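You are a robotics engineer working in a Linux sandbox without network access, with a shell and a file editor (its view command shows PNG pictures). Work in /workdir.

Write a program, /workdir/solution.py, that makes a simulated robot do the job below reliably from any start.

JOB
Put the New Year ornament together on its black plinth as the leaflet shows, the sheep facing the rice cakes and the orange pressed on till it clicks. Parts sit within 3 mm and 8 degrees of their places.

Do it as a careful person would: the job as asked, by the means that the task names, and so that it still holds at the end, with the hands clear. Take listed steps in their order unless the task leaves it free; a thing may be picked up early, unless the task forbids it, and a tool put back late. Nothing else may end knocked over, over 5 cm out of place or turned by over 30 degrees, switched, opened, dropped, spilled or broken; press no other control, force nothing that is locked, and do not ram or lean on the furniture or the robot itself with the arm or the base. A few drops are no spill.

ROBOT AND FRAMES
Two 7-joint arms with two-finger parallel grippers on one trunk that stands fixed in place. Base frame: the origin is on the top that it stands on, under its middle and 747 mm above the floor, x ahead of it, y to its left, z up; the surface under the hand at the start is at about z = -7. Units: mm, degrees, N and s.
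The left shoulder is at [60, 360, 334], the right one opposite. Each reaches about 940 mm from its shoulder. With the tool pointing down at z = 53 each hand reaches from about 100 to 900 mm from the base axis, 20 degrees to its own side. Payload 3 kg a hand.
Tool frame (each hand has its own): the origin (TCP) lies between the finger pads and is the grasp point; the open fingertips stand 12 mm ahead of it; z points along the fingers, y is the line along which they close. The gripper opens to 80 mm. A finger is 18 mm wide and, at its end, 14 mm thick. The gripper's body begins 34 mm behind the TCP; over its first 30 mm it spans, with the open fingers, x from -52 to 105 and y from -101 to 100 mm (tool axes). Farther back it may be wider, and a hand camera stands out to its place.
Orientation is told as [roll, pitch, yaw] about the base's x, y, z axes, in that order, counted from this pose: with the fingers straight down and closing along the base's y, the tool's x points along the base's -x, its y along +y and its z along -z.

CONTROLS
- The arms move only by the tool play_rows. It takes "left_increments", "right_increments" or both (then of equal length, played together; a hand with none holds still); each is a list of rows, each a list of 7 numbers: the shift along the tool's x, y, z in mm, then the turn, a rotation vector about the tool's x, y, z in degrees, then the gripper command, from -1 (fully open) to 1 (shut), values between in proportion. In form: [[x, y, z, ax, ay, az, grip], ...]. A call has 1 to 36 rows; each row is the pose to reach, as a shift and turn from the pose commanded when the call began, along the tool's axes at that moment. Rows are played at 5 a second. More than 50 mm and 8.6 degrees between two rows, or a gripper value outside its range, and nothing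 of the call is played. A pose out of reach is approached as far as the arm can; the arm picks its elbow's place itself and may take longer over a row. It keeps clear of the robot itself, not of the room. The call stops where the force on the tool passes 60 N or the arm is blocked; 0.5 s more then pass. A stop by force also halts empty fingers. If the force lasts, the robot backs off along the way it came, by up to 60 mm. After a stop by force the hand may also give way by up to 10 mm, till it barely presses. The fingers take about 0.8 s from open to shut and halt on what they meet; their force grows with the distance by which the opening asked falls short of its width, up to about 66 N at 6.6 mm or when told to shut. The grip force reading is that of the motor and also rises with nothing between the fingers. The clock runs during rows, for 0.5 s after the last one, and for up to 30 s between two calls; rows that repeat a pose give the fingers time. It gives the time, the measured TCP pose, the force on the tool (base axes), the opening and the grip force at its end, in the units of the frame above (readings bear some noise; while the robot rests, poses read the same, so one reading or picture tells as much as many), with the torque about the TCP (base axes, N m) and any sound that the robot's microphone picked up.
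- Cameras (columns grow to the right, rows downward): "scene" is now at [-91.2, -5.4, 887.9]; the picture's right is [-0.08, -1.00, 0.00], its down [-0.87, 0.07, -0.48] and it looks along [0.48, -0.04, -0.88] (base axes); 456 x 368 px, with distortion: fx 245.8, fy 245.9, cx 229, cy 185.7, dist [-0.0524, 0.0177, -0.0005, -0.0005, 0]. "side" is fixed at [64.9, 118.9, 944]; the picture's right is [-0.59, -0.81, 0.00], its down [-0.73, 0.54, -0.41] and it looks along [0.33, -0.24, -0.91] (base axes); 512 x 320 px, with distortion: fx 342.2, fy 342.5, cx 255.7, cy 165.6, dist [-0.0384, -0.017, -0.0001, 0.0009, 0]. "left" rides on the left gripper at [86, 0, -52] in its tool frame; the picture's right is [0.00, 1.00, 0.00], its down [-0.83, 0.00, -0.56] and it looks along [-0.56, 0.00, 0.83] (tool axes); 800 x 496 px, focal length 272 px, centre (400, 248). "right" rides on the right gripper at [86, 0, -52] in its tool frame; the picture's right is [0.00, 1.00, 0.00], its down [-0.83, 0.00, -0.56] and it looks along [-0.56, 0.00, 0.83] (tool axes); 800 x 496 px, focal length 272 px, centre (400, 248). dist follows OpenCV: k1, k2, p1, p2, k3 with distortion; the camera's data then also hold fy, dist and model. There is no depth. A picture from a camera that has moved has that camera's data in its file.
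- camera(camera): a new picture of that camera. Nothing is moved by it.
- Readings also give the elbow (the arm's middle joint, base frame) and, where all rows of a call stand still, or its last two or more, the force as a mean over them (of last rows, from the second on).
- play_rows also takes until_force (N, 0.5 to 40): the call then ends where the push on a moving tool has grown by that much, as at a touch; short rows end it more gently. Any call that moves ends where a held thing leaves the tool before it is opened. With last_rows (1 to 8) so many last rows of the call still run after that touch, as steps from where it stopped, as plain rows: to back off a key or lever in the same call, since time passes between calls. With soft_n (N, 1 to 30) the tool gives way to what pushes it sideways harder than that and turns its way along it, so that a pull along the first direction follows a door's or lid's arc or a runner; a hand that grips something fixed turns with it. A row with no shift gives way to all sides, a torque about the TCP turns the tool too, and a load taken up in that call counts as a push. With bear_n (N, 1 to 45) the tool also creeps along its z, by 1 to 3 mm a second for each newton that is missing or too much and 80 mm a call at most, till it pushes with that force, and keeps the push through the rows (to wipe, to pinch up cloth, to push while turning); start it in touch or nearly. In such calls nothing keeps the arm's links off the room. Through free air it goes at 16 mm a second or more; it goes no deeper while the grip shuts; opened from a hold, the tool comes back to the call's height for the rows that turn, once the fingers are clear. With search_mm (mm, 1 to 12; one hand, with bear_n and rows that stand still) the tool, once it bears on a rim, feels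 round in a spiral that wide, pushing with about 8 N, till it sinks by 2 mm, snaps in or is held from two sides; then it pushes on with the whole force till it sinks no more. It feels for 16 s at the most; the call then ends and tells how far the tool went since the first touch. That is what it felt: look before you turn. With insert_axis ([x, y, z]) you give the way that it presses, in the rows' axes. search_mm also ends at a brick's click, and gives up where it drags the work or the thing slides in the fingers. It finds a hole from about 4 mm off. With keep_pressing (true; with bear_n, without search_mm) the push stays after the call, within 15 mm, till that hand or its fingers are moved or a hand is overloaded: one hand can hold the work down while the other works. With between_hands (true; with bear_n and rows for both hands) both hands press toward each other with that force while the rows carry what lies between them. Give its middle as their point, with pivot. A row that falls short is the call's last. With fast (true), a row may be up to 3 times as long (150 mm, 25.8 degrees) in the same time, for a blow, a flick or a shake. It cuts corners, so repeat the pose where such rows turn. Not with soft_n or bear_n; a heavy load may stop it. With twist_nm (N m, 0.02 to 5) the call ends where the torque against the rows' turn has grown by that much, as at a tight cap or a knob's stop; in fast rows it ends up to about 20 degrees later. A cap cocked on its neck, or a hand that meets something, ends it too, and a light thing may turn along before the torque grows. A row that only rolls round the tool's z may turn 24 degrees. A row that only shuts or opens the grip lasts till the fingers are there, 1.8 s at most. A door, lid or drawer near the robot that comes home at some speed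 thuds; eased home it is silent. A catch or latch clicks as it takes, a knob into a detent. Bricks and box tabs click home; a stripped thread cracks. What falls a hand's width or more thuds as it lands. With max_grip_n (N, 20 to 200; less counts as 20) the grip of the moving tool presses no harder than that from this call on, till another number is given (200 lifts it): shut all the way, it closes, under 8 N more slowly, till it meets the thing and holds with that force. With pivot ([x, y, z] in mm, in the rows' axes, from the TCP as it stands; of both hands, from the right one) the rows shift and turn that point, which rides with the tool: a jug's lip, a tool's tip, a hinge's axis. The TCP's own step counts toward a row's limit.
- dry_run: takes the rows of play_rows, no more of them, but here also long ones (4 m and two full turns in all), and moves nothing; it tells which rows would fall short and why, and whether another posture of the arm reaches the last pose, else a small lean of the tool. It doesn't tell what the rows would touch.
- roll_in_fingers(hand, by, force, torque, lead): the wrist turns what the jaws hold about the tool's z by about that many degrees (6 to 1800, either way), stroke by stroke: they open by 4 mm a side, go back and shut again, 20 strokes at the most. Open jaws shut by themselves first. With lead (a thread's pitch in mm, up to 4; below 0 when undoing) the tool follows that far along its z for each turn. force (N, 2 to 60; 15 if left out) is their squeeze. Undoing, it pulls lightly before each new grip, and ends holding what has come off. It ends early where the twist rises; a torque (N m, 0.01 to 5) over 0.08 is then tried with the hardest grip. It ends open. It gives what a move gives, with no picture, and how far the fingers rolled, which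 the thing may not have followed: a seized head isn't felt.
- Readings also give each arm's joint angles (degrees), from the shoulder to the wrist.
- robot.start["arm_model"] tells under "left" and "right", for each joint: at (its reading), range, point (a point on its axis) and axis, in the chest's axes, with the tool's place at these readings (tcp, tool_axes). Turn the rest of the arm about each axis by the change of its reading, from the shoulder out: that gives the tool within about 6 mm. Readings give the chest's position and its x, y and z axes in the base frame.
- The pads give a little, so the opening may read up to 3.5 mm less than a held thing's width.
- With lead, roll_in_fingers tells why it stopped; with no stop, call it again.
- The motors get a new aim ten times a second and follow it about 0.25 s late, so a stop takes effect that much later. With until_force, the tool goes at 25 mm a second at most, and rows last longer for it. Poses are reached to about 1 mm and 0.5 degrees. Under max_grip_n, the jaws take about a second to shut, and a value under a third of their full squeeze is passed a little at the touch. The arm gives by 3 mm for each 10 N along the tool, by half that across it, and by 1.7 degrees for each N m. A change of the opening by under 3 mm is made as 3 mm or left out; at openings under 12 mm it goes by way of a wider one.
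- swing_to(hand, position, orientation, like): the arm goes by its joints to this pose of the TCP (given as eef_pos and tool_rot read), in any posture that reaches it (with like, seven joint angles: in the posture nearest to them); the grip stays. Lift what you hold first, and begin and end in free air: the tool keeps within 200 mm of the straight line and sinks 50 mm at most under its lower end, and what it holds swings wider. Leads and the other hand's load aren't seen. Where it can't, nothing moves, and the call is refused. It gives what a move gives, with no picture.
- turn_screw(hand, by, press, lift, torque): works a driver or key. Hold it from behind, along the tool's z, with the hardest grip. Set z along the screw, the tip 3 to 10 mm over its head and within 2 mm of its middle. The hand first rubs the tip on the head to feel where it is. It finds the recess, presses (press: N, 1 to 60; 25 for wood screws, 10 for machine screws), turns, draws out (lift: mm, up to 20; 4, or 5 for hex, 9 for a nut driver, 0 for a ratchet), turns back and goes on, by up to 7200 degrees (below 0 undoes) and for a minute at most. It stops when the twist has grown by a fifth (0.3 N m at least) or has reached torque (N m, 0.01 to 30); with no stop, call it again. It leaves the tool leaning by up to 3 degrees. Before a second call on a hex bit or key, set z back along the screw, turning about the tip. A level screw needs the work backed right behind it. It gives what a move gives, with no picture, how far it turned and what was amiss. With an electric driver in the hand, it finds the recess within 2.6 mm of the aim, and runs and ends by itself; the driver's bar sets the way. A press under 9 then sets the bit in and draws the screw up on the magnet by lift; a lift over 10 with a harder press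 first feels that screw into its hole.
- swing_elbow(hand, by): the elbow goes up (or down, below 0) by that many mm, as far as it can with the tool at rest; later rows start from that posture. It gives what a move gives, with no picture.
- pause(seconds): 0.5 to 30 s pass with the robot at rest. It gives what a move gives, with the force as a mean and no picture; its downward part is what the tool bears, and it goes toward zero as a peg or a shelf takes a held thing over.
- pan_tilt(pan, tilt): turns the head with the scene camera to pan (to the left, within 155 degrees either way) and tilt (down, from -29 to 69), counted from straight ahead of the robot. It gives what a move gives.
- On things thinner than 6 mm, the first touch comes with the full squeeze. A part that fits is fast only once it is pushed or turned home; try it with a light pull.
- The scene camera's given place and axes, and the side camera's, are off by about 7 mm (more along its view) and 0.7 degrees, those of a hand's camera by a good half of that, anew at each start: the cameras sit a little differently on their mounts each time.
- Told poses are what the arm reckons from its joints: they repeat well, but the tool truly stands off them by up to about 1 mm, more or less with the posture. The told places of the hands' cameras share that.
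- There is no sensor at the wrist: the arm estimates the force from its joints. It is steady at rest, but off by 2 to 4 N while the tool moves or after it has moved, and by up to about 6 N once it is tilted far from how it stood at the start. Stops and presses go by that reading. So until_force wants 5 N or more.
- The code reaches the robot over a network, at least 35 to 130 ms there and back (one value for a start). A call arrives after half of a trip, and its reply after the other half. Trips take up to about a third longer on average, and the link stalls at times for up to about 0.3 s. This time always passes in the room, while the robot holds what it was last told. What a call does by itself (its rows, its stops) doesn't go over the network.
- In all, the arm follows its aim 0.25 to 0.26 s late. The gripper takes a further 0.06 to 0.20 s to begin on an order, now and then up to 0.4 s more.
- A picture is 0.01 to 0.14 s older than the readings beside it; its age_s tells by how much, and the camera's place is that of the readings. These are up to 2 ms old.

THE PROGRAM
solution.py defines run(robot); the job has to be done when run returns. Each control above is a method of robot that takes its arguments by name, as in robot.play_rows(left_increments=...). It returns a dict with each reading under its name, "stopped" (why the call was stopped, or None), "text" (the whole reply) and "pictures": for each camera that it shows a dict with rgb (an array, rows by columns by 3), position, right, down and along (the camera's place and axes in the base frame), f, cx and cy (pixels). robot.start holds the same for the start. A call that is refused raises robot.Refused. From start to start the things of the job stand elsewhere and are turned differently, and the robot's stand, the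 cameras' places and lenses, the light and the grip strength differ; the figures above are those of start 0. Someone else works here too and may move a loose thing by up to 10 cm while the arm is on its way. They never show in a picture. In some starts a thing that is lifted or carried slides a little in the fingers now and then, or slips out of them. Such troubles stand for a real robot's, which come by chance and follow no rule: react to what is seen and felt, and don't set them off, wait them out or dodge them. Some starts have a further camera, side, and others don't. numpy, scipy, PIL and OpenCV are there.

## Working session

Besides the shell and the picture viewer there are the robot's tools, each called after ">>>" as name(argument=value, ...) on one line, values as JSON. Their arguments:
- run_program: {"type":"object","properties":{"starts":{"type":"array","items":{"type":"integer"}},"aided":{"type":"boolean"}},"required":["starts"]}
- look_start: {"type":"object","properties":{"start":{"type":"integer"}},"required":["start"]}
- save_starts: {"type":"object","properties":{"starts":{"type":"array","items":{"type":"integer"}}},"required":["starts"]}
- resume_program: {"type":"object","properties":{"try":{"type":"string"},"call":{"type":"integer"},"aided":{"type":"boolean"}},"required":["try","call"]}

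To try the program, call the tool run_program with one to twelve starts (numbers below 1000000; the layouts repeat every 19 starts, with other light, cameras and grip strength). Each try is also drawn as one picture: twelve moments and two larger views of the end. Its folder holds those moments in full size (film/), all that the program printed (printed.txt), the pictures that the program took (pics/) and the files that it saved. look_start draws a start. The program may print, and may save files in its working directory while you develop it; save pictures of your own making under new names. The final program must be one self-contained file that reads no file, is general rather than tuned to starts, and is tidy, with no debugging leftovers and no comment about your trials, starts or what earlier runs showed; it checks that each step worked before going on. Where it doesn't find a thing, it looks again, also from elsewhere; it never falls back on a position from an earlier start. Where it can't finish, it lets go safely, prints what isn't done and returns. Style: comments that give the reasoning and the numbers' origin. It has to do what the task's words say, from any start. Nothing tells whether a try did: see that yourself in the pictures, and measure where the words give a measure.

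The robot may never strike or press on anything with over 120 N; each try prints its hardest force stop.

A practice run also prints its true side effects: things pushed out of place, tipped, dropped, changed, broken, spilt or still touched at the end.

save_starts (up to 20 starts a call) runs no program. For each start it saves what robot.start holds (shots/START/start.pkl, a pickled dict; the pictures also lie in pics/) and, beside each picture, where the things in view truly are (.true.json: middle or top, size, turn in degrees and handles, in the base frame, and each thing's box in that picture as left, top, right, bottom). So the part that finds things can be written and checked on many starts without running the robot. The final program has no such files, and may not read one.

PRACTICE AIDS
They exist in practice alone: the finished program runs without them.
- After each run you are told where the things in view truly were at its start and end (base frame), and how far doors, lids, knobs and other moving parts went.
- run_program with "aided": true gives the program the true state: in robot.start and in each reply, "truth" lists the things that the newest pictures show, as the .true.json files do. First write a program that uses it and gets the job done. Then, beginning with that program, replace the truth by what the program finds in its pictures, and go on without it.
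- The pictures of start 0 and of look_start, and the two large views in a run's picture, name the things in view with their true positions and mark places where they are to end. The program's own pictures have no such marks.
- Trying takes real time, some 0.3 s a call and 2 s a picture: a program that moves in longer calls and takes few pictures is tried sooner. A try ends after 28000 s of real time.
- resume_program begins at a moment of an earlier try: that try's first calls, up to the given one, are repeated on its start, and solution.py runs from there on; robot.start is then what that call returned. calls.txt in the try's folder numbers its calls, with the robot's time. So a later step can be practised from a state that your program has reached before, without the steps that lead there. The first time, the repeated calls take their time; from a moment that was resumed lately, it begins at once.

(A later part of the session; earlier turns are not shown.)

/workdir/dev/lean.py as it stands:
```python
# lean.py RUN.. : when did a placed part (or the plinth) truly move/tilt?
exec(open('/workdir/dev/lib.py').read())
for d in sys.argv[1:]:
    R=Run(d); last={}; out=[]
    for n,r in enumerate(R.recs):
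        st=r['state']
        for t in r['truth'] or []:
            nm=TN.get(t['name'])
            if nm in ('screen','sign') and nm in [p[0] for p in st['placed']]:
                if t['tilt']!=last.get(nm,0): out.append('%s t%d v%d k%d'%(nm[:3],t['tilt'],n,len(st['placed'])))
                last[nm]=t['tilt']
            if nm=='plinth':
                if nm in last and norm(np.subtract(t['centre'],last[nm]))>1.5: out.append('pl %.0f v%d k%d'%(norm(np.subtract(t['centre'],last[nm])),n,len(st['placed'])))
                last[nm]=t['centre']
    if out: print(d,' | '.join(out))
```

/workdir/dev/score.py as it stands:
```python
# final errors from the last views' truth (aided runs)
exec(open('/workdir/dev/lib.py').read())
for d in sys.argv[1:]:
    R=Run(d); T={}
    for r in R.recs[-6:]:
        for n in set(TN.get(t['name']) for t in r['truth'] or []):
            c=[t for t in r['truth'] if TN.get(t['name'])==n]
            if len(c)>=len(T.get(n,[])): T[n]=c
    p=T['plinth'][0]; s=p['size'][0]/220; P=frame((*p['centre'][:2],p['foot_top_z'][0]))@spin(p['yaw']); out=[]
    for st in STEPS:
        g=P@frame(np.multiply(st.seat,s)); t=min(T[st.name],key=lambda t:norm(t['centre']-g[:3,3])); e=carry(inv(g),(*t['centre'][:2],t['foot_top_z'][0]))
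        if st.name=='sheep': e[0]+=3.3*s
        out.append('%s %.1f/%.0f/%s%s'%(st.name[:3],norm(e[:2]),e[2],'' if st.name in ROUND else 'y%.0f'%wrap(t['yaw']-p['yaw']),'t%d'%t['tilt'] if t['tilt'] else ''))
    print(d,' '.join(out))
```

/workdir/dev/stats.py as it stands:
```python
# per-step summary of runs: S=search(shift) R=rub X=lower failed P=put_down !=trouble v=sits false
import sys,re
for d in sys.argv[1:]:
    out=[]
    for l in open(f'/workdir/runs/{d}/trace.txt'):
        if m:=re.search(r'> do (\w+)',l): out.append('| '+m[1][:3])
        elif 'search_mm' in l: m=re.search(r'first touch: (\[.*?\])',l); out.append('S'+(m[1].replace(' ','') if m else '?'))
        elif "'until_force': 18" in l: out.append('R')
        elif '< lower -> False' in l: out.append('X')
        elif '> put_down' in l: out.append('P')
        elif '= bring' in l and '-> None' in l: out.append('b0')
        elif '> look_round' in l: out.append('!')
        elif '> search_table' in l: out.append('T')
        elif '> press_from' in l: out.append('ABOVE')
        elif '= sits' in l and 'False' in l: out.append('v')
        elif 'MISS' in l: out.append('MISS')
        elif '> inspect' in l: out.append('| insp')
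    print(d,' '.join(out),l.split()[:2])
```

View /workdir/runs/022_start59/film.png

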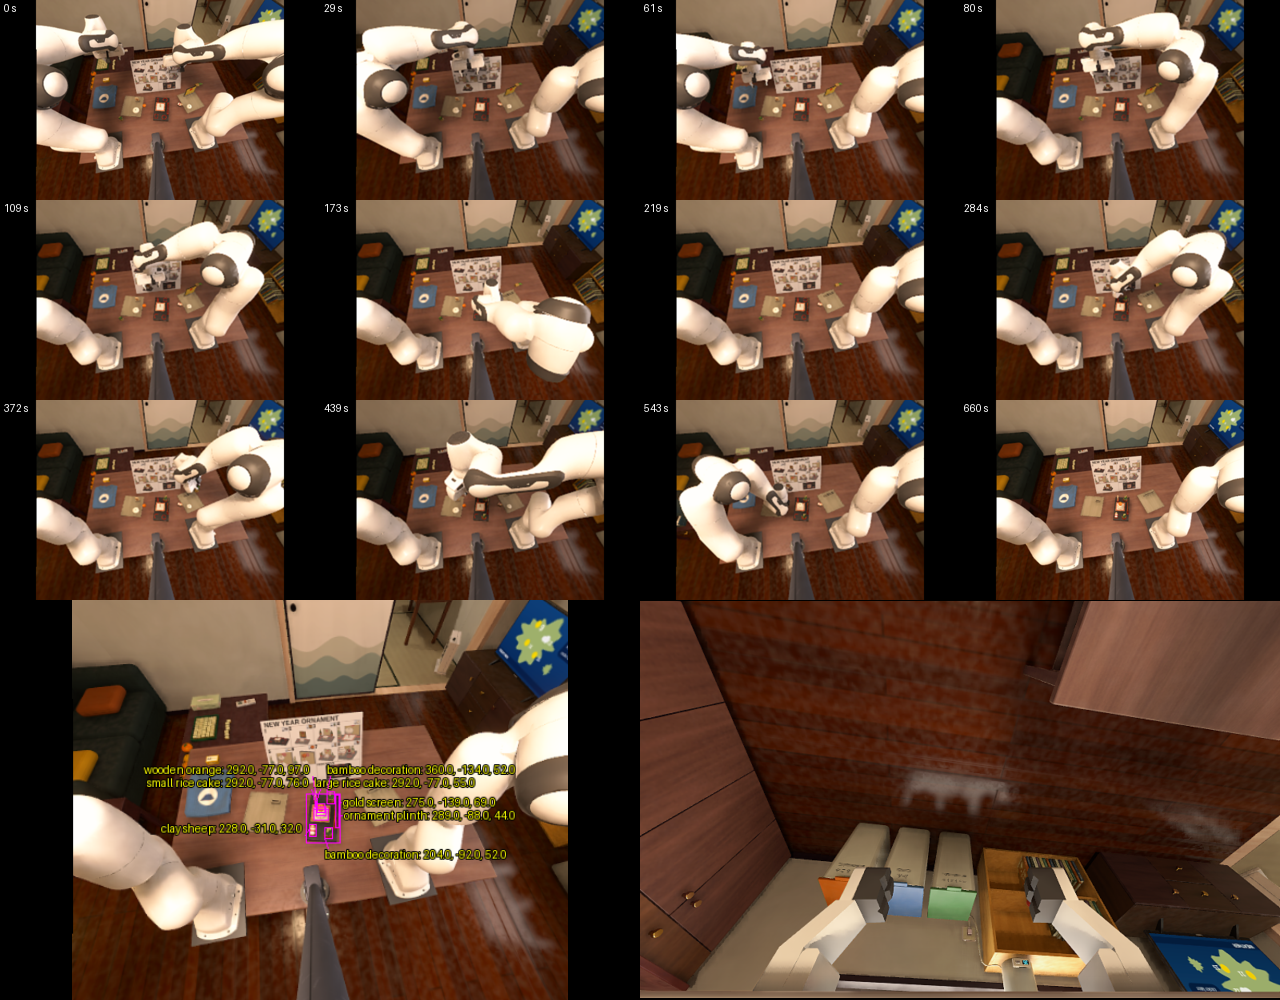

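```bash
cd /workdir; export OMP_NUM_THREADS=1 OPENBLAS_NUM_THREADS=1; R=$(cd runs; ls -d 022_*); python3 dev/score.py $R 2>&1 | tail -20; python3 dev/lean.py $R 2>&1 | tail -14 | cut -c1-220; python3 dev/stats.py $R 2>&1 | cut -c1-200 | tail -40
```

```text
022_start51 scr 0.9/-1/y1 bam 1.3/-1/y3 bam 0.9/-1/y-1 lar 0.3/-1/ sma 0.9/-0/ ora 0.3/-0/ sig 0.5/-1/y0 she 1.1/-1/y0
022_start52 scr 0.5/1/y0 bam 0.3/1/y2 bam 0.2/1/y0 lar 1.1/0/ sma 0.4/1/ ora 0.6/0/ sig 0.4/1/y-1 she 0.3/1/y0
022_start53 scr 0.9/-1/y0 bam 1.1/-1/y2 bam 0.8/-1/y-2 lar 1.3/-1/ sma 1.3/-0/ ora 0.6/-0/ sig 0.5/-1/y1 she 1.2/-1/y0
022_start54 scr 1.3/0/y0 bam 0.6/0/y1 bam 0.3/0/y-1 lar 0.8/1/ sma 0.4/0/ ora 0.4/0/ sig 0.6/0/y0 she 0.6/0/y0
022_start55 scr 1.0/-0/y0 bam 0.9/-0/y2 bam 0.9/-0/y-1 lar 0.6/-0/ sma 0.6/-0/ ora 0.6/0/ sig 0.2/-0/y-1 she 0.8/-0/y0
022_start56 scr 0.8/-0/y-1 bam 0.6/-0/y-1 bam 0.8/-0/y-1 lar 0.8/-0/ sma 0.9/-0/ ora 0.8/0/ sig 0.7/-0/y0 she 1.3/-0/y-1
022_start57 scr 0.5/0/y0 bam 0.9/0/y-1 bam 0.5/0/y1 lar 0.7/0/ sma 1.0/0/ ora 1.0/1/ sig 2.1/0/y0 she 0.7/0/y0
022_start58 scr 0.6/-1/y0 bam 0.2/-1/y2 bam 0.3/-1/y-2 lar 0.4/-0/ sma 0.4/0/ ora 0.4/0/ sig 0.7/-1/y0 she 1.1/-1/y0
022_start59 scr 0.3/0/y0 bam 0.9/0/y2 bam 0.5/0/y-2 lar 0.3/0/ sma 0.3/1/ ora 0.3/1/ sig 0.3/0/y0 she 0.7/0/y0
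022_start60 scr 1.5/-0/y0 bam 1.3/-0/y1 bam 0.8/-0/y-3 lar 0.8/-1/ sma 1.0/-1/ ora 0.2/-0/ sig 0.7/-0/y0 she 0.6/-0/y0
022_start61 scr 1.1/0/y0 bam 1.3/0/y-2 bam 1.0/0/y-1 lar 0.2/1/ sma 1.4/0/ ora 0.2/1/ sig 1.2/0/y0 she 0.5/0/y0
022_start62 scr 0.9/-1/y0 bam 0.5/-1/y1 bam 1.1/-1/y-1 lar 1.1/0/ sma 0.4/-0/ ora 0.4/0/ sig 0.7/-1/y0 she 1.2/-1/y0
022_start51 sig t1 v76 k7 | sig t0 v77 k7
022_start52 scr t4 v33 k2 | scr t0 v94 k8
022_start54 sig t1 v73 k7 | sig t0 v81 k8
022_start59 scr t3 v24 k1 | scr t0 v27 k1
022_start61 scr t1 v25 k1 | scr t0 v26 k1
022_start62 sig t1 v73 k7 | sig t0 v81 k8
022_start51 | scr | bam | bam | lar | sma | ora | sig | she P | insp ['401', '216']
022_start52 | scr | bam | bam | lar | sma | ora T | sig | she | insp | scr | insp ['403', '116']
022_start53 | scr | bam | bam | lar | sma ! | ora | sig | she | insp ['388', '121']
022_start54 | scr | bam | bam | lar | sma | ora S[-0.3,0.8,-0.8] | sig | she | insp ['348', '89']
022_start55 | scr | bam | bam | lar ! | sma | ora S[-0.4,-0.2,-0.8] | sig | she P | insp ['422', '174']
022_start56 | scr | bam | bam | lar | sma | ora | sig | she | insp ['359', '121']
022_start57 | scr | bam | bam | lar ! | sma | ora | sig | she | insp ['378', '114']
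022_start58 | scr | bam | bam P | lar | sma | ora ABOVE | sig | she | insp ['402', '140']
022_start59 | scr | bam | bam ! P | lar | sma | ora | sig | she | insp ['421', '155']
022_start60 | scr | bam | bam | lar | sma | ora | sig | she | insp ['368', '107']
022_start61 | scr | bam | bam | lar | sma | ora | sig | she | insp ['350', '97']
022_start62 | scr | bam | bam | lar | sma | ora | sig | she | insp ['346', '125']
```

```bash
cd /workdir; cat src/10_geometry.py src/20_kit.py src/30_arm.py; sed -n 258,267p src/60_job.py
```

```text
import collections
import functools
import heapq
import itertools
import re

import cv2
import numpy as np
from scipy.optimize import least_squares
from scipy.spatial import ConvexHull, cKDTree
from scipy.spatial.transform import Rotation


# ---------------------------------------------------------------- geometry
# A pose is a 4 x 4 matrix; lengths are in mm and angles in degrees.

def frame(shift=(0, 0, 0), turn=(0, 0, 0)):
    """The pose with this origin and this rotation vector."""
    pose = np.eye(4)
    pose[:3, :3] = Rotation.from_rotvec(turn, degrees=True).as_matrix()
    pose[:3, 3] = shift
    return pose


def spin(angle):
    return frame(turn=(0, 0, angle))


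def raised(pose, height):
    return frame((0, 0, height)) @ pose


def backed(pose, way):
    """A tool's pose drawn back along its fingers."""
    return pose @ frame((0, 0, -way))


def carry(pose, points):
    return np.asarray(points, float) @ pose[:3, :3].T + pose[:3, 3]


def turn_of(pose):
    return Rotation.from_matrix(pose[:3, :3]).as_rotvec(degrees=True)


def heading(pose):
    return np.degrees(np.arctan2(pose[1, 0], pose[0, 0]))


def angle_between(a, b):
    return np.degrees(np.arctan2(np.linalg.norm(np.cross(a, b)), np.dot(a, b)))


def turn_between(a, b):
    """The shortest rotation vector that takes direction a to direction b."""
    axis = np.cross(a, b)
    return axis / max(norm(axis), 1e-9) * angle_between(a, b)


def apart(a, b):
    """How many mm and how many degrees lie between two poses."""
    return norm(a[:3, 3] - b[:3, 3]), norm(turn_of(inv(a) @ b))


def wrap(angle):
    return (angle + 180) % 360 - 180


inv, norm = np.linalg.inv, np.linalg.norm
UP = np.array([0., 0., 1.])
DOWN = np.diag([-1., 1., -1., 1.])  # the tool's axes at roll = pitch = yaw = 0


def box(x, y, z):
    """Corners of a box; each side is a (from, to) pair, or one number for that much either way."""
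    return np.array(list(itertools.product(*[(-a, a) if np.isscalar(a) else a for a in (x, y, z)])), float)


def lathe(profile, at=(0, 0), sides=24):
    """Points of the solid that a list of (radius, height) sweeps round an upright axis."""
    a = np.arange(sides) * 2 * np.pi / sides
    return np.vstack([np.c_[at[0] + r * np.cos(a), at[1] + r * np.sin(a), np.full(sides, z)] for r, z in profile])


def lump(centre, radii, power):
    """Points of a rounded box: a ball at power 1, boxier towards 0."""
    ball = lathe([(np.cos(a), np.sin(a)) for a in np.radians([-75, -45, -15, 15, 45, 75])], sides=12)
    ball = carry(spin(15), ball)
    return centre + radii * np.sign(ball) * np.abs(ball) ** power


def walls(at, inner, thick, z):
    """The four walls round a rectangular opening with these half sizes."""
    (a, b), shift = inner, (*at, 0)
    return [p + shift for s in (-1, 1) for p in (box(a + thick, (s * b, s * (b + thick)), z),
                                                 box((s * a, s * (a + thick)), b, z))]


def ring(at, inner, outer, z, sides=24):
    points = lathe([(r, h) for r in (inner, outer) for h in z], at, sides).reshape(4, sides, 3)
    return [points[:, [k - 1, k]].reshape(-1, 3) for k in range(sides)]


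# The range of each paint in three measures that light and camera change little: the logarithms of
# red / green, of green / blue, and of the brightness against the picture's white.
PAINTS = {'any': ((-9, 0.15, 9), (-9, 0.25, 9), (-9, -0.5, 9)),  # least, typical, most; typical is a table top
          'red': ((0.55, 1.0, 9), (-9, 0.15, 0.55), (-9, -0.7, 9)),
          'orange': ((0.33, 0.5, 0.85), (0.48, 0.9, 9), (-1.0, -0.2, 9)),
          'gold': ((0.03, 0.2, 0.33), (0.45, 0.7, 9), (-0.9, -0.25, 9)),
          'green': ((-9, -0.2, -0.09), (0.3, 0.7, 9), (-9, -0.7, 9)),
          'pine': ((-9, -0.15, -0.05), (0.1, 0.35, 9), (-9, -0.95, -0.3)),
          'cream': ((-0.12, 0.02, 0.15), (0.12, 0.25, 0.45), (-0.25, 0.15, 9)),
          'white': ((-0.15, 0, 0.1), (-0.15, 0.04, 0.17), (-0.05, 0.15, 9)),
          'paper': ((-0.15, 0, 0.1), (-0.15, 0.04, 0.14), (-0.6, 0, 9)),
          'black': ((-0.05, 0.1, 0.22), (-0.1, 0.08, 0.3), (-9, -1.15, -0.75)),
          'gloss': ((-0.15, 0.1, 0.22), (-0.15, 0.15, 0.3), (-9, -0.5, 9)),  # black lacquer that may mirror a lamp
          'dark': ((-9, 0.1, 9), (-9, 0.2, 9), (-9, -1.2, -0.6)),
          'hole': ((0.2, 0.7, 9), (-9, 0.4, 9), (-9, -1.4, -0.7)),
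          'wood': ((0.04, 0.15, 0.3), (0.13, 0.3, 0.65), (-1.2, -0.3, 0.35)),
          'grey': ((0, 0.08, 0.16), (0.08, 0.18, 0.32), (-1.1, -0.4, 0.1))}


class Shape:
    """A solid made of painted convex pieces; it serves both for seeing and for keeping clear."""

    def __init__(self, pieces, scale=1.0):
        self.paints = np.array([list(PAINTS).index(paint) for paint, _ in pieces])
        self.pieces = [np.asarray(points, float) * scale for _, points in pieces]
        planes, edges, triangles = [], [], []
        for k, points in enumerate(self.pieces):
            hull = ConvexHull(points)
            faces = hull.equations
            planes.append(faces[np.unique(faces.round(4), axis=0, return_index=True)[1]])
            triangles.append(points[hull.simplices])
            for corner in range(3):
                other = hull.neighbors[:, corner]
                real = (other > np.arange(len(faces))) & ((faces[:, :3] * faces[other, :3]).sum(1) < 1 - 1e-6)
                ends = points[np.delete(hull.simplices[real], corner, 1)].reshape(-1, 6)
                edges.append(np.c_[ends, faces[real], faces[other[real]], np.full(len(ends), k)])
        self.first = np.cumsum([0] + [len(p) for p in planes[:-1]])
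        self.planes = np.vstack(planes).astype(np.float32)
        self.edges = np.vstack(edges)  # two ends, the two planes that meet there, the piece
        self.triangles = np.vstack(triangles)
        self.corners = np.unique(self.triangles.reshape(-1, 3), axis=0)
        self.middle = (self.corners.min(0) + self.corners.max(0)) / 2
        self.radius = norm(self.corners - self.middle, axis=1).max()

    def distance(self, points):
        """Signed distance of points from the solid (a little too small off its corners)."""
        heights = self.planes[:, :3] @ points.T.astype(np.float32) + self.planes[:, 3:]
        return np.min([piece.max(0) for piece in np.split(heights, self.first[1:])], 0)

    def cast(self, origin, rays):
        """For each ray, how many of its lengths away it meets the solid (or inf), the piece and the face."""
        slope = rays.astype(np.float32) @ self.planes[:, :3].T
        slope[slope == 0] = 1e-9
        reach = -(self.planes[:, :3] @ origin.astype(np.float32) + self.planes[:, 3]) / slope
        inward = np.where(slope < 0, reach, 0)
        enter = np.maximum.reduceat(inward, self.first, axis=1)
        leave = np.minimum.reduceat(np.where(slope > 0, reach, np.inf), self.first, axis=1)
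        enter[(enter >= leave) | (enter <= 0)] = np.inf
        nearest = enter.min(1)
        return nearest, enter.argmin(1), (inward == nearest[:, None]).argmax(1)

    def cloud(self):
        """Points all over the surface, the closer together the smaller the thing. On a large thing they would miss
        thin rims, so there are more along its edges."""
        def thinned(points, cell):
            points = np.vstack(points)
            return points[np.unique(np.round(points / cell), axis=0, return_index=True)[1]]

        faces, spacing = [], np.clip(self.radius / 30, 1.2, 12)
        for a, b, c in self.triangles:
            n = int(max(norm(a - b), norm(b - c), norm(c - a)) / spacing * 1.5) + 1
            i, j = np.triu_indices(n + 1)
            faces.append(a + np.outer(i / n, b - a) + np.outer(1 - j / n, c - a))
        if spacing < 3:
            return thinned(faces, spacing)
        edges = [np.linspace(a, b, int(norm(a - b) / spacing) + 2) for a, b in self.edges[:, :6].reshape(-1, 2, 3)]
        return np.vstack([thinned(faces, spacing), thinned(edges, spacing / 2)])


# ---------------------------------------------------------------- the kit
# Sizes are those of the kit at full size, measured in pictures from many sides; all its parts share one
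# scale, which is measured at each start. A model stands on z = 0 with its front to -y, as in the leaflet.

def cane(x, y, height):
    """A bamboo cane and its slanted cut, which faces the front."""
    stem, cut = lathe([(5.2, 30), (5.2, height)], (x, y), 12), lathe([(4.2, height - 1), (4.2, height + 0.1)], (x, y), 12)
    for points in stem[12:], cut:
        points[:, 2] += 1.28 * (points[:, 1] - y)
    return [('green', stem), ('cream', cut)]


def cake(radius, height):
    profile = [(radius - 4, 0), (radius, 5), (radius, height - 8), (radius - 3.5, height - 2.6), (radius * 0.44, height)]
    return [('white', lathe(profile, sides=32)), ('dark', lathe([(4.2, -0.05), (4.2, height + 0.05)], sides=16))]


def board(half, height):
    """A board 6 mm thick, chamfered at its foot."""
    return np.vstack([box(half, 3.06, (1.8, height)), box(half - 1.8, 1.2, (0, 1.8))])


def disc(profile, at):
    """A lathed piece whose axis runs from front to back."""
    return lathe(profile, sides=16)[:, [0, 2, 1]] + at


def painted(paint, pieces):
    return [(paint, piece) for piece in pieces]


USUAL_SCALE, USUAL_TABLE = 0.965, -5.0  # the middles of the ranges of that scale and of the table's height
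SLAB, STAND, PEG = 20, 52, 104  # heights of the plinth's top, of its offering stand and of the peg
FLOOR = 6  # and of a tray's floor
MODELS = {
    'plinth': [('black', box(108.7, 64, (0, SLAB))),
               *painted('red', walls((0, 54), (50.3, 3.3), 4.15, (SLAB, 31.8))),
               *painted('red', ring((-83, 26), 16.25, 19.75, (SLAB, 29)) + ring((83, 26), 16.25, 19.75, (SLAB, 29))),
               *painted('red', walls((-78, -40), (14.2, 3.3), 4.15, (SLAB, 31.8))),
               *painted('red', walls((78, -40), (16.3, 11.3), 3.15, (SLAB, 26.8))),
               *[(paint, box(half, (-12 - half, -12 + half), z)) for paint, half, z in (
                   ('wood', 24, (SLAB, 48.4)), ('wood', 39.2, (48.4, STAND - 0.1)), ('red', 35.85, (50, STAND)),
                   ('white', 31.1, (50, STAND + 0.1)))],
               ('wood', lathe([(3.95, STAND), (3.95, PEG - 1.5), (2.9, PEG)], (0, -12), 16))],
    'screen': [('black', board(50, 114.5)), ('gloss', box(50, 3.06, (114.5, 114.6))), ('gold', box(47.2, 3.11, (3, 112))),
               ('red', disc([(16.2, -3.16), (16.2, 3.16)], (0, 0, 90.5)))],
    'bamboo': [('wood', lathe([(16, 0), (16, 34)])), ('pine', lathe([(15.2, 34), (15.6, 36), (9, 41)])),
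               *[('dark', lathe([(16.2, z - 0.6), (16.2, z + 0.6)])) for z in (14.5, 26.5)],
               *cane(0, 6, 73.8), *cane(-5.2, -3, 59.9), *cane(5.2, -3, 59.9)],
    'large cake': cake(28, 23),
    'small cake': cake(22, 19),
    'orange': [('orange', lathe([(10, 0), (15, 6), (15, 16.2), (7.7, 24)])),
               ('pine', lathe([(3, 23), (3, 24.5)], sides=12)), ('hole', lathe([(4.1, -0.05), (4.1, 1)], sides=12))],
    'sign': [('wood', board(14, 63.6))],
    'sheep': [('black', box(15.7, 10.7, (0, 8))), ('white', lump((1.2, 0, 20.7), (16.7, 11.3, 11.1), 0.49)),
              ('wood', lump((-16.4, 0, 31.8), (8.2, 7.2, 7.9), 0.6)), ('red', lump((1.3, 0, 25.1), (3.7, 10.6, 6.9), 0.13)),
              *[('gold', disc([(4.2, -1.5), (5.2, 0), (4.2, 1.5)], (-12, y, 35.2))) for y in (-8.5, 8.5)]],
    'tray': painted('grey', [box(86, 96, (0, FLOOR)), *walls((0, 0), (86, 96), 4, (0, 11))]),
    # The leaflet is an A3 sheet on an easel, of the same size with any kit.
    'leaflet': [('paper', np.array([[x, y, z] for x in (-210, 210) for y, z in ((-96, 5), (-94, 5), (52, 263), (54, 263))]))],
    'easel': [('paper', np.array([[x, y, z] for x in (-210, 210) for y, z in ((-98, 0), (-98, 7), (50, 266), (56, 266), (96, 0))]))]}
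RACKS = {'screen': (20, 65, FLOOR), 'sign': (40, 50, FLOOR)}  # where on their trays these two stand
RACK_DEPTH = 18
for part, half in ('screen', 51), ('sign', 15):
    MODELS[part + ' tray'] = MODELS['tray'] + painted('grey', walls(RACKS[part][:2], (half, 3.8), 4.3, (FLOOR, FLOOR + RACK_DEPTH)))

# The ways that a loose part can lie, as rotation vectors; the first is upright.
ON_SIDE = [(0, 90, 0), (0, -90, 0), (90, 0, 0), (-90, 0, 0)]
RESTS = {'screen': [(0, 0, 0), (90, 0, 0)], 'sign': [(0, 0, 0), (90, 0, 0)],
         'large cake': [(0, tilt, 0) for tilt in (0, 90, 180)], 'small cake': [(0, tilt, 0) for tilt in (0, 90, 180)],
         'orange': [(0, tilt, 0) for tilt in (0, 50, 90, 137, 180)],  # the flats of its profile
         'bamboo': [(0, 0, 0), *ON_SIDE],
         'sheep': [(0, 0, 0), *ON_SIDE, (0, 165, 0)]}
ROUND = ('large cake', 'small cake', 'orange')
# Poses that a part may be mistaken for: a bamboo's three canes look much alike, and so do a round part's two ends.
TWINS = {'bamboo': [spin(a) for a in range(30, 360, 30)],
         **{name: [frame((0, 0, 2 * waist), (180, 0, 0))] for name, waist in zip(ROUND, (11, 9, 11.6))}}

# The leaflet's steps: the part, its seat on the plinth, and how far over the seat its socket or the peg begins.
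Step = collections.namedtuple('Step', 'name seat depth')
STEPS = [Step('screen', (0, 54, SLAB), 12), Step('bamboo', (-83, 26, SLAB), 9), Step('bamboo', (83, 26, SLAB), 9),
         Step('large cake', (0, -12, STAND), PEG - STAND), Step('small cake', (0, -12, 75), PEG - 75),
         Step('orange', (0, -12, 94), PEG - 94), Step('sign', (-78, -40, SLAB), 12), Step('sheep', (78, -40, SLAB), 7)]

# Where a part may be pinched: a point between the pads, the yaws of the hand (0 closes from front to back),
# and a cost for a hold that is less sure. The pads always meet a part squarely, or they would squeeze it out.
PINCHES = {'screen': [((0, 0, 88), (0, 180), 0), ((0, 0, 98), (0, 180), 0.6)],
           'sign': [((0, 0, 53), (0, 180), 0), ((0, 0, 53), (90, 270), 0.5)],
           # Its three canes lie still between the pads only with two against one; else they may roll.
           'bamboo': [((0, 0, 52), (60, 120, 240, 300), 0), ((0, 0, 52), (0, 180), 1), ((0, 0, 52), range(30, 360, 60), 1.3),
                      ((0, 0, 24), range(0, 360, 15), 0.1)],
           'large cake': [((0, 0, 11), [0], 0)], 'small cake': [((0, 0, 9), [0], 0)], 'orange': [((0, 0, 12), [0], 0)],
           'sheep': [((2, 0, 23), (0, 180), 0), ((0, 0, 27), (90, 270), 0.5)]}


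# ---------------------------------------------------------------- the arms

SIDE = {'left': 1, 'right': -1}
OPEN = 80.0
SPARE, RELEASE = 12.0, 10.0  # the jaws are this much wider than a part as they come, and as they go
ROW_MM, ROW_DEGREES = 40.0, 8.0  # a little under the limits of play_rows

# The hand in the tool frame, from the robot's description and from pictures taken by the other hand.
HAND = Shape([
    ('white', np.vstack([box(19, 100, (-34, -35)), box(23, 104, (-45, -46)), box(32, 104, (-95, -128))])),
    ('black', box((-53, -25), 17, (-84, -43))),  # the small box opposite the camera
    ('black', np.array([[x, y, z] for x, z in ((73, -62), (96, -46), (116, -70), (95, -88), (30, -102), (30, -86))
< truncated 45 characters >,  # the camera on its stalk
    ('white', lathe([(46, -105), (46, -200)], sides=12)),  # the last link
    ('white', box(28, (0, 92), (-160, -112)))])  # and the buttons on it
CAMERA, SIGHT = np.array([86., 0, -52]), np.array([-0.56, 0, 0.83])  # where its camera sits and looks
# One finger, with its pad's face at y = 0.
FINGER = Shape([('black', box(9, (0, 14), (-7, 12))),
                ('white', np.vstack([box(9.5, (5, 14.5), (-6, -7)), box(11, (4, 26.5), (-22, -35))]))])
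# The arms' bases with their plates, and the head's pole, as seen in the pictures.
TRUNK = Shape([('white', lathe([(92, 0), (75, 420)], (60, y), 12)) for y in (360, -360)]
              + [('dark', box((-60, 162), (y - 97, y + 97), (-5, 8))) for y in (360, -360)]
              + [('dark', lathe([(60, 0), (40, 600)], (-20, 0), 12))])

# An arm that waits is turned out and back, so that neither its shoulder nor its elbow juts towards the work.
# These are its joints then, and the left arm's shoulder and upper arm as far as the robot's guard keeps off them.
PARKED = np.array([-130., -10, 0, 125, 0, 65, -45])
WAITING = Shape([('white', carry(frame((60, 360, 334), (0, 0, 130)), disc([(45, -155), (78, -110), (78, 110), (45, 155)], 0))),
                 ('white', np.vstack([lathe([(78, 334)], (60, 360), 12), lathe([(120, 620), (95, 730)], (70, 350), 12)]))])


def finger_frames(gap):
    return [frame((0, gap / 2, 0)), frame((0, -gap / 2, 0), (0, 0, 180))]


def fingertips(pose, gap):
    """The height of the fingers' lowest corner."""
    return min(carry(pose @ finger, FINGER.corners)[:, 2].min() for finger in finger_frames(gap))


def tool_pose(position, yaw=0.0, lean=(0, 0, 0)):
    """The tool pointing down, turned by yaw and then leant by a level rotation vector."""
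    return frame(position, lean) @ spin(yaw) @ DOWN


def unfold(pose):
    """The inverse of tool_pose, as one vector: position, yaw, lean."""
    lean = turn_between(-UP, pose[:3, 2])
    return np.r_[pose[:3, 3], heading(frame(turn=-lean) @ pose @ DOWN), lean]


def line(start, goal, extra_turn=0, step=ROW_MM, bow=0.0):
    """Poses from start to goal, a row apart. Lean and yaw change apart, so the hand never leans more
    than at one of the ends; extra_turn (+-360) takes the yaw the long way round, and bow bends the
    middle of the way forward."""
    a = unfold(start)
    change = unfold(goal) - a
    change[3] = wrap(change[3]) + extra_turn
    rows = int(max((norm(change[:3]) + 3 * bow) / step, (abs(change[3]) + norm(change[4:])) / ROW_DEGREES)) + 1
    shares = np.arange(1, rows + 1) / rows
    steps = a + np.outer(shares, change)
    steps[:, 0] += bow * np.sin(np.pi * shares)
    poses = np.tile(np.eye(4), (rows, 1, 1))
    turns = Rotation.from_rotvec(steps[:, 4:], degrees=True) * Rotation.from_euler('z', steps[:, 3], degrees=True)
    poses[:, :3, :3], poses[:, :3, 3] = turns.as_matrix() @ DOWN[:3, :3], steps[:, :3]
    return list(poses)


class Kinematics:
    """One arm's joints, from robot.start['arm_model']."""

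    def __init__(self, start, side):
        model, chest = start['arm_model'][side], np.eye(4)
        chest[:3, :3], chest[:3, 3] = np.transpose(start['chest axes']), start['chest position']
        self.rest, self.limits = np.array(model['at']), np.array(model['range']).T
        self.points = carry(chest, model['point'])
        self.axes = np.array(model['axis']) @ chest[:3, :3].T
        self.axes /= norm(self.axes, axis=1)[:, None]
        self.cross = np.cross(np.eye(3), self.axes[:, None])
        tool = frame(model['tcp'])
        tool[:3, :3] = Rotation.from_matrix(np.transpose(model['tool_axes'])).as_matrix()
        self.tool = chest @ tool

    def forward(self, joints):
        """The tool's pose, and a point on each joint's axis and its direction."""
        a = np.radians(joints - self.rest)[:, None, None]
        moves = np.tile(np.eye(4), (7, 1, 1))
        moves[:, :3, :3] += np.sin(a) * self.cross + (1 - np.cos(a)) * self.cross @ self.cross
        moves[:, :3, 3] = self.points - np.einsum('kij,kj->ki', moves[:, :3, :3], self.points)
        for k in range(1, 7):
            moves[k] = moves[k - 1] @ moves[k]
        points = np.einsum('kij,kj->ki', moves[:, :3, :3], self.points) + moves[:, :3, 3]
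        return moves[6] @ self.tool, points, np.einsum('kij,kj->ki', moves[:, :3, :3], self.axes)

    def follow(self, joints, poses, margin):
        """The joint angles along a path, or None where they near a limit or the wrist would flip.
        Like the robot's own controller it takes the smallest joint step each time."""
        track, joints = [], np.array(joints, float)
        low = np.minimum(self.limits[0] + margin, joints - 0.5)
        high = np.maximum(self.limits[1] - margin, joints + 0.5)
        for goal in poses:
            before = joints.copy()
            for _ in range(3):
                pose, points, axes = self.forward(joints)
                miss = goal[:3, :3] @ pose[:3, :3].T
                error = np.r_[(goal[:3, 3] - pose[:3, 3]) / 1000, (miss - miss.T)[[2, 0, 1], [1, 2, 0]] / 2]
                if norm(error) < 1e-3:
                    break
                jacobian = np.vstack([np.cross(axes, pose[:3, 3] - points).T / 1000, axes.T])
                joints = joints + np.degrees(jacobian.T @ np.linalg.solve(jacobian @ jacobian.T + 1e-6 * np.eye(6), error))
            if np.abs(joints - before).max() > 28 - margin or (joints < low).any() or (joints > high).any():
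                return None
            track.append(joints)
        return track

    def balls(self, joints):
        """Centres and radii of balls that cover the links from the elbow to the wrist."""
        tool, points, axes = self.forward(joints)
        elbow, wrist, across = points[3], points[5], axes[5]
        along = axes[4] * np.sign(axes[4] @ (wrist - elbow))
        motor = points[6] - 115 * tool[:3, 2]
        centres = [elbow, wrist - 300 * along, wrist - 210 * along, wrist, motor]
        centres += [wrist - back * along + side * across for back in (0, 70, 140) for side in (-78, 78)]
        return np.array(centres), np.array([115, 70, 70, 62, 62, 55, 55, 42, 42, 42, 42])


class Room:
    """What the arm has to keep clear of: the table's plane and points on everything else."""

    def __init__(self, table, clouds):
        self.table, self.things = table, cKDTree(np.vstack([np.zeros((0, 3)), *clouds]))
        self.points = np.asfortranarray(np.vstack([TRUNK.cloud, *clouds]), np.float32)

    def near(self, pose, middle, half):
        """The points in a box that rides with a pose, in that pose's frame."""
        back = inv(pose @ frame(middle)).astype(np.float32)
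        local = back[:3, :3] @ self.points.T + back[:3, 3:]
        return local[:, (np.abs(local) < np.float32(half)[:, None]).all(0)].T + middle

    def hand_clearance(self, pose, gap, floor=-np.inf):
        """Distances of the hand's body and of its fingers from the room; for the fingers, from what is over that floor."""
        near = self.near(pose, (30, 0, -95), (115, 135, 135))
        body = HAND.distance(near[near[:, 2] < -8]).min(initial=carry(pose, HAND.corners)[:, 2].min() - self.table)
        x, y, z = near.T
        near = near[(np.abs(x) < 35) & (np.abs(y) < gap / 2 + 50) & (z > -55) & (near @ pose[2, :3] + pose[2, 3] > floor + 2)]
        fingers = min(FINGER.distance(near * (1, side, 1) - (0, gap / 2, 0)).min(initial=np.inf) for side in (1, -1))
        return body, min(fingers, fingertips(pose, gap) - self.table) if floor < self.table - 9 else fingers

    def part_clearance(self, pose, shape):
        near = self.near(pose, shape.middle, np.ptp(shape.corners, axis=0) / 2 + 25)
        return shape.distance(near).min(initial=carry(pose, shape.corners)[:, 2].min() - self.table)

    def arm_clearance(self, arm, joints, tool):
        """Distance of an arm's links from the room, and of its hand too from the other arm.
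        The balls are roomy and the robot guards itself, so they may reach 30 mm into the robot."""
        centres, radii = arm.model.balls(joints)
        things = np.minimum(self.things.query(centres, distance_upper_bound=200)[0], centres[:, 2] - self.table)
        mirror = (1, -SIDE[arm.side], 1)
        robot = np.minimum(TRUNK.distance(centres), WAITING.distance(centres * mirror)) + 30
        return min((np.minimum(things, robot) - radii).min(), WAITING.distance(carry(tool, HAND.cloud[::23]) * mirror).min())


class Trouble(Exception):
    """A step didn't go as meant; it is tried again from how things are then."""


class Slip(Trouble):
    """A part has left the fingers."""


class Arm:
    """One arm and its hand: where they are, and the calls that move them."""

    def __init__(self, robot, side):
        self.robot, self.side, self.model = robot, side, Kinematics(robot.start, side)
        self.shoulder = self.model.points[1]
        self.opening = OPEN
        self.held = None  # a Thing, with its pose in the tool's frame as last seen
        self.holds = []  # and that pose as the fingers took it, and as it lay after each slide
        self.width = 0.0  # the gap at which they took it
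        self.clicked = False
        self.mount_error = np.eye(4)  # how its camera truly sits, counted from its told pose
        self.note(robot.start)

    def note(self, reply):
        self.reply = reply
        self.pose = frame(reply[self.side + '_eef_pos'])
        self.pose[:3, :3] = Rotation.from_euler('xyz', reply[self.side + '_tool_rot'], degrees=True).as_matrix()
        self.pose = self.pose @ DOWN
        self.joints = np.array(reply[self.side + '_joint angles'])
        self.gap = reply[self.side + '_finger_gap']
        self.clicked |= bool(re.search('heard:.*(snap|click)', reply.get('text') or ''))
        if self.held and (self.gap < 0.45 * self.width or 'left the tool' in (reply['stopped'] or '')):
            name, self.held = self.held.name, None
            self.grip(self.width + RELEASE)  # or they would shut on the peg, and lift the plinth by it
            raise Slip(f'the {name} slipped out of the fingers')

    def rows(self, poses):
        """Rows count from the measured pose, so that each call makes up for what the last fell short.
        Their rotation vectors keep growing past half a turn, so that the way round stays the same."""
        rows, turn = [], np.zeros(3)
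        for step in inv(self.pose) @ np.array(poses):
            short = turn_of(step)
            turn = min((short, short - 360 * short / max(norm(short), 1e-9)), key=lambda option: norm(option - turn))
            rows.append([*step[:3, 3].tolist(), *turn.tolist(), 1 - 2 * self.opening / OPEN])
        return {self.side + '_increments': rows}

    def gets_along(self, legs):
        """The robot's own word on whether the arm can follow a path without meeting itself."""
        stride = sum(map(len, legs)) // (36 - len(legs)) + 1
        poses = [pose for leg in legs for pose in leg[::-stride][::-1]]
        return not poses or 'would fall short' not in self.robot.dry_run(**self.rows(poses))['text']

    def play(self, poses, **options):
        """One call; returns why it stopped early, or None."""
        self.note(self.robot.play_rows(**self.rows(poses), **options))
        return self.reply['stopped']

    def travel(self, *legs):
        """Go through free air, halting after each leg so that no corner is cut."""
        for leg in legs:
            for k in range(0, len(leg), 20):  # 20 rows turn by less than half a turn
                end, stopped = leg[k:k + 20][-1], self.play(leg[k:k + 20])
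                if not stopped and 3 < apart(self.pose, end)[0] < 20:  # the arm springs back after a push
                    stopped = self.play(line(self.pose, end))
                way, turn = apart(self.pose, end)
                if stopped or way > 8 or turn > 4:
                    raise Trouble(f'the {self.side} arm did not get through ({stopped or "out of reach"})')

    def move(self, goal, step=ROW_MM):
        self.travel(line(self.pose, goal, step=step))

    def place(self, goal):
        """A move ends up to 1 mm off, and the sockets have half that for play; so make up for it."""
        for _ in range(3):
            self.move(goal, 10)
            if apart(self.pose, goal)[0] < 0.3:
                break

    def feel(self, goal, force=8.0, step=2.0):
        """Go straight to the goal, or till the hand meets something; returns how far it fell short.
        A stop comes 0.25 s late, which at 2 mm a row adds some 8 N."""
        self.play(line(self.pose, goal, step=max(step, apart(self.pose, goal)[0] / 35))[:36], until_force=force)
        return apart(self.pose, goal)[0]

    def search(self, width):
        """Bear down and feel round for the opening."""
        self.play([self.pose] * 2, bear_n=10, search_mm=width, insert_axis=(-self.pose[2, :3]).tolist())

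    def grip(self, opening):
        self.opening = min(opening, OPEN)
        self.play([self.pose] * 2)

    def look(self):
        return View(self.robot.camera(camera=self.side)['pictures'][self.side], self)

    def posture(self, bearing, yaw=0.0, elbow=0.0):
        """Joints that hold the hand about 400 mm up, well over the leaflet, pointing down with this yaw
        and at this bearing from the shoulder."""
        mirror = -SIDE[self.side]
        return np.array([mirror * (bearing - elbow * 0.8), -30, mirror * elbow, 137, 0, 73, mirror * (bearing - yaw)], float)

    def swing(self, joints, splits=3):
        """Go by the joints. A swing may not bulge by more than 200 mm, so a wide or a refused one is made in halves."""
        pose = self.model.forward(joints)[0]
        angles = Rotation.from_matrix((pose @ DOWN)[:3, :3]).as_euler('xyz', degrees=True)
        try:
            if abs(joints[0] - self.joints[0]) < 95 or not splits:
                self.note(self.robot.swing_to(hand=self.side, position=pose[:3, 3].tolist(),
                                              orientation=angles.tolist(), like=joints.tolist()))
                if apart(self.pose, pose)[0] > 30:
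                    raise Trouble(f'the {self.side} arm did not swing through')
                return
        except self.robot.Refused:
            if not splits:
                raise
        self.swing((self.joints + joints) / 2, splits - 1)
        self.swing(joints, splits - 1)
        guesses = [part.at(part.pose @ frame((0, 0, height), turn)) for height in np.arange(0, step.depth + 4, 6)
                   for turn in ((0, 0, 0), (15, 0, 0), (-15, 0, 0), (0, 15, 0), (0, -15, 0))]
        score, seen = best_fit(guesses, views[-3:], (4, 4, 4, 8, 8, 12), 8, scene.others())
        if score > FOUND:
            scene.loose.append(seen)
        raise Trouble(f'the {step.name} does not sit in its place')

    # ---- handling

    def fetch(self, part, goals, depth, askew=False):
```

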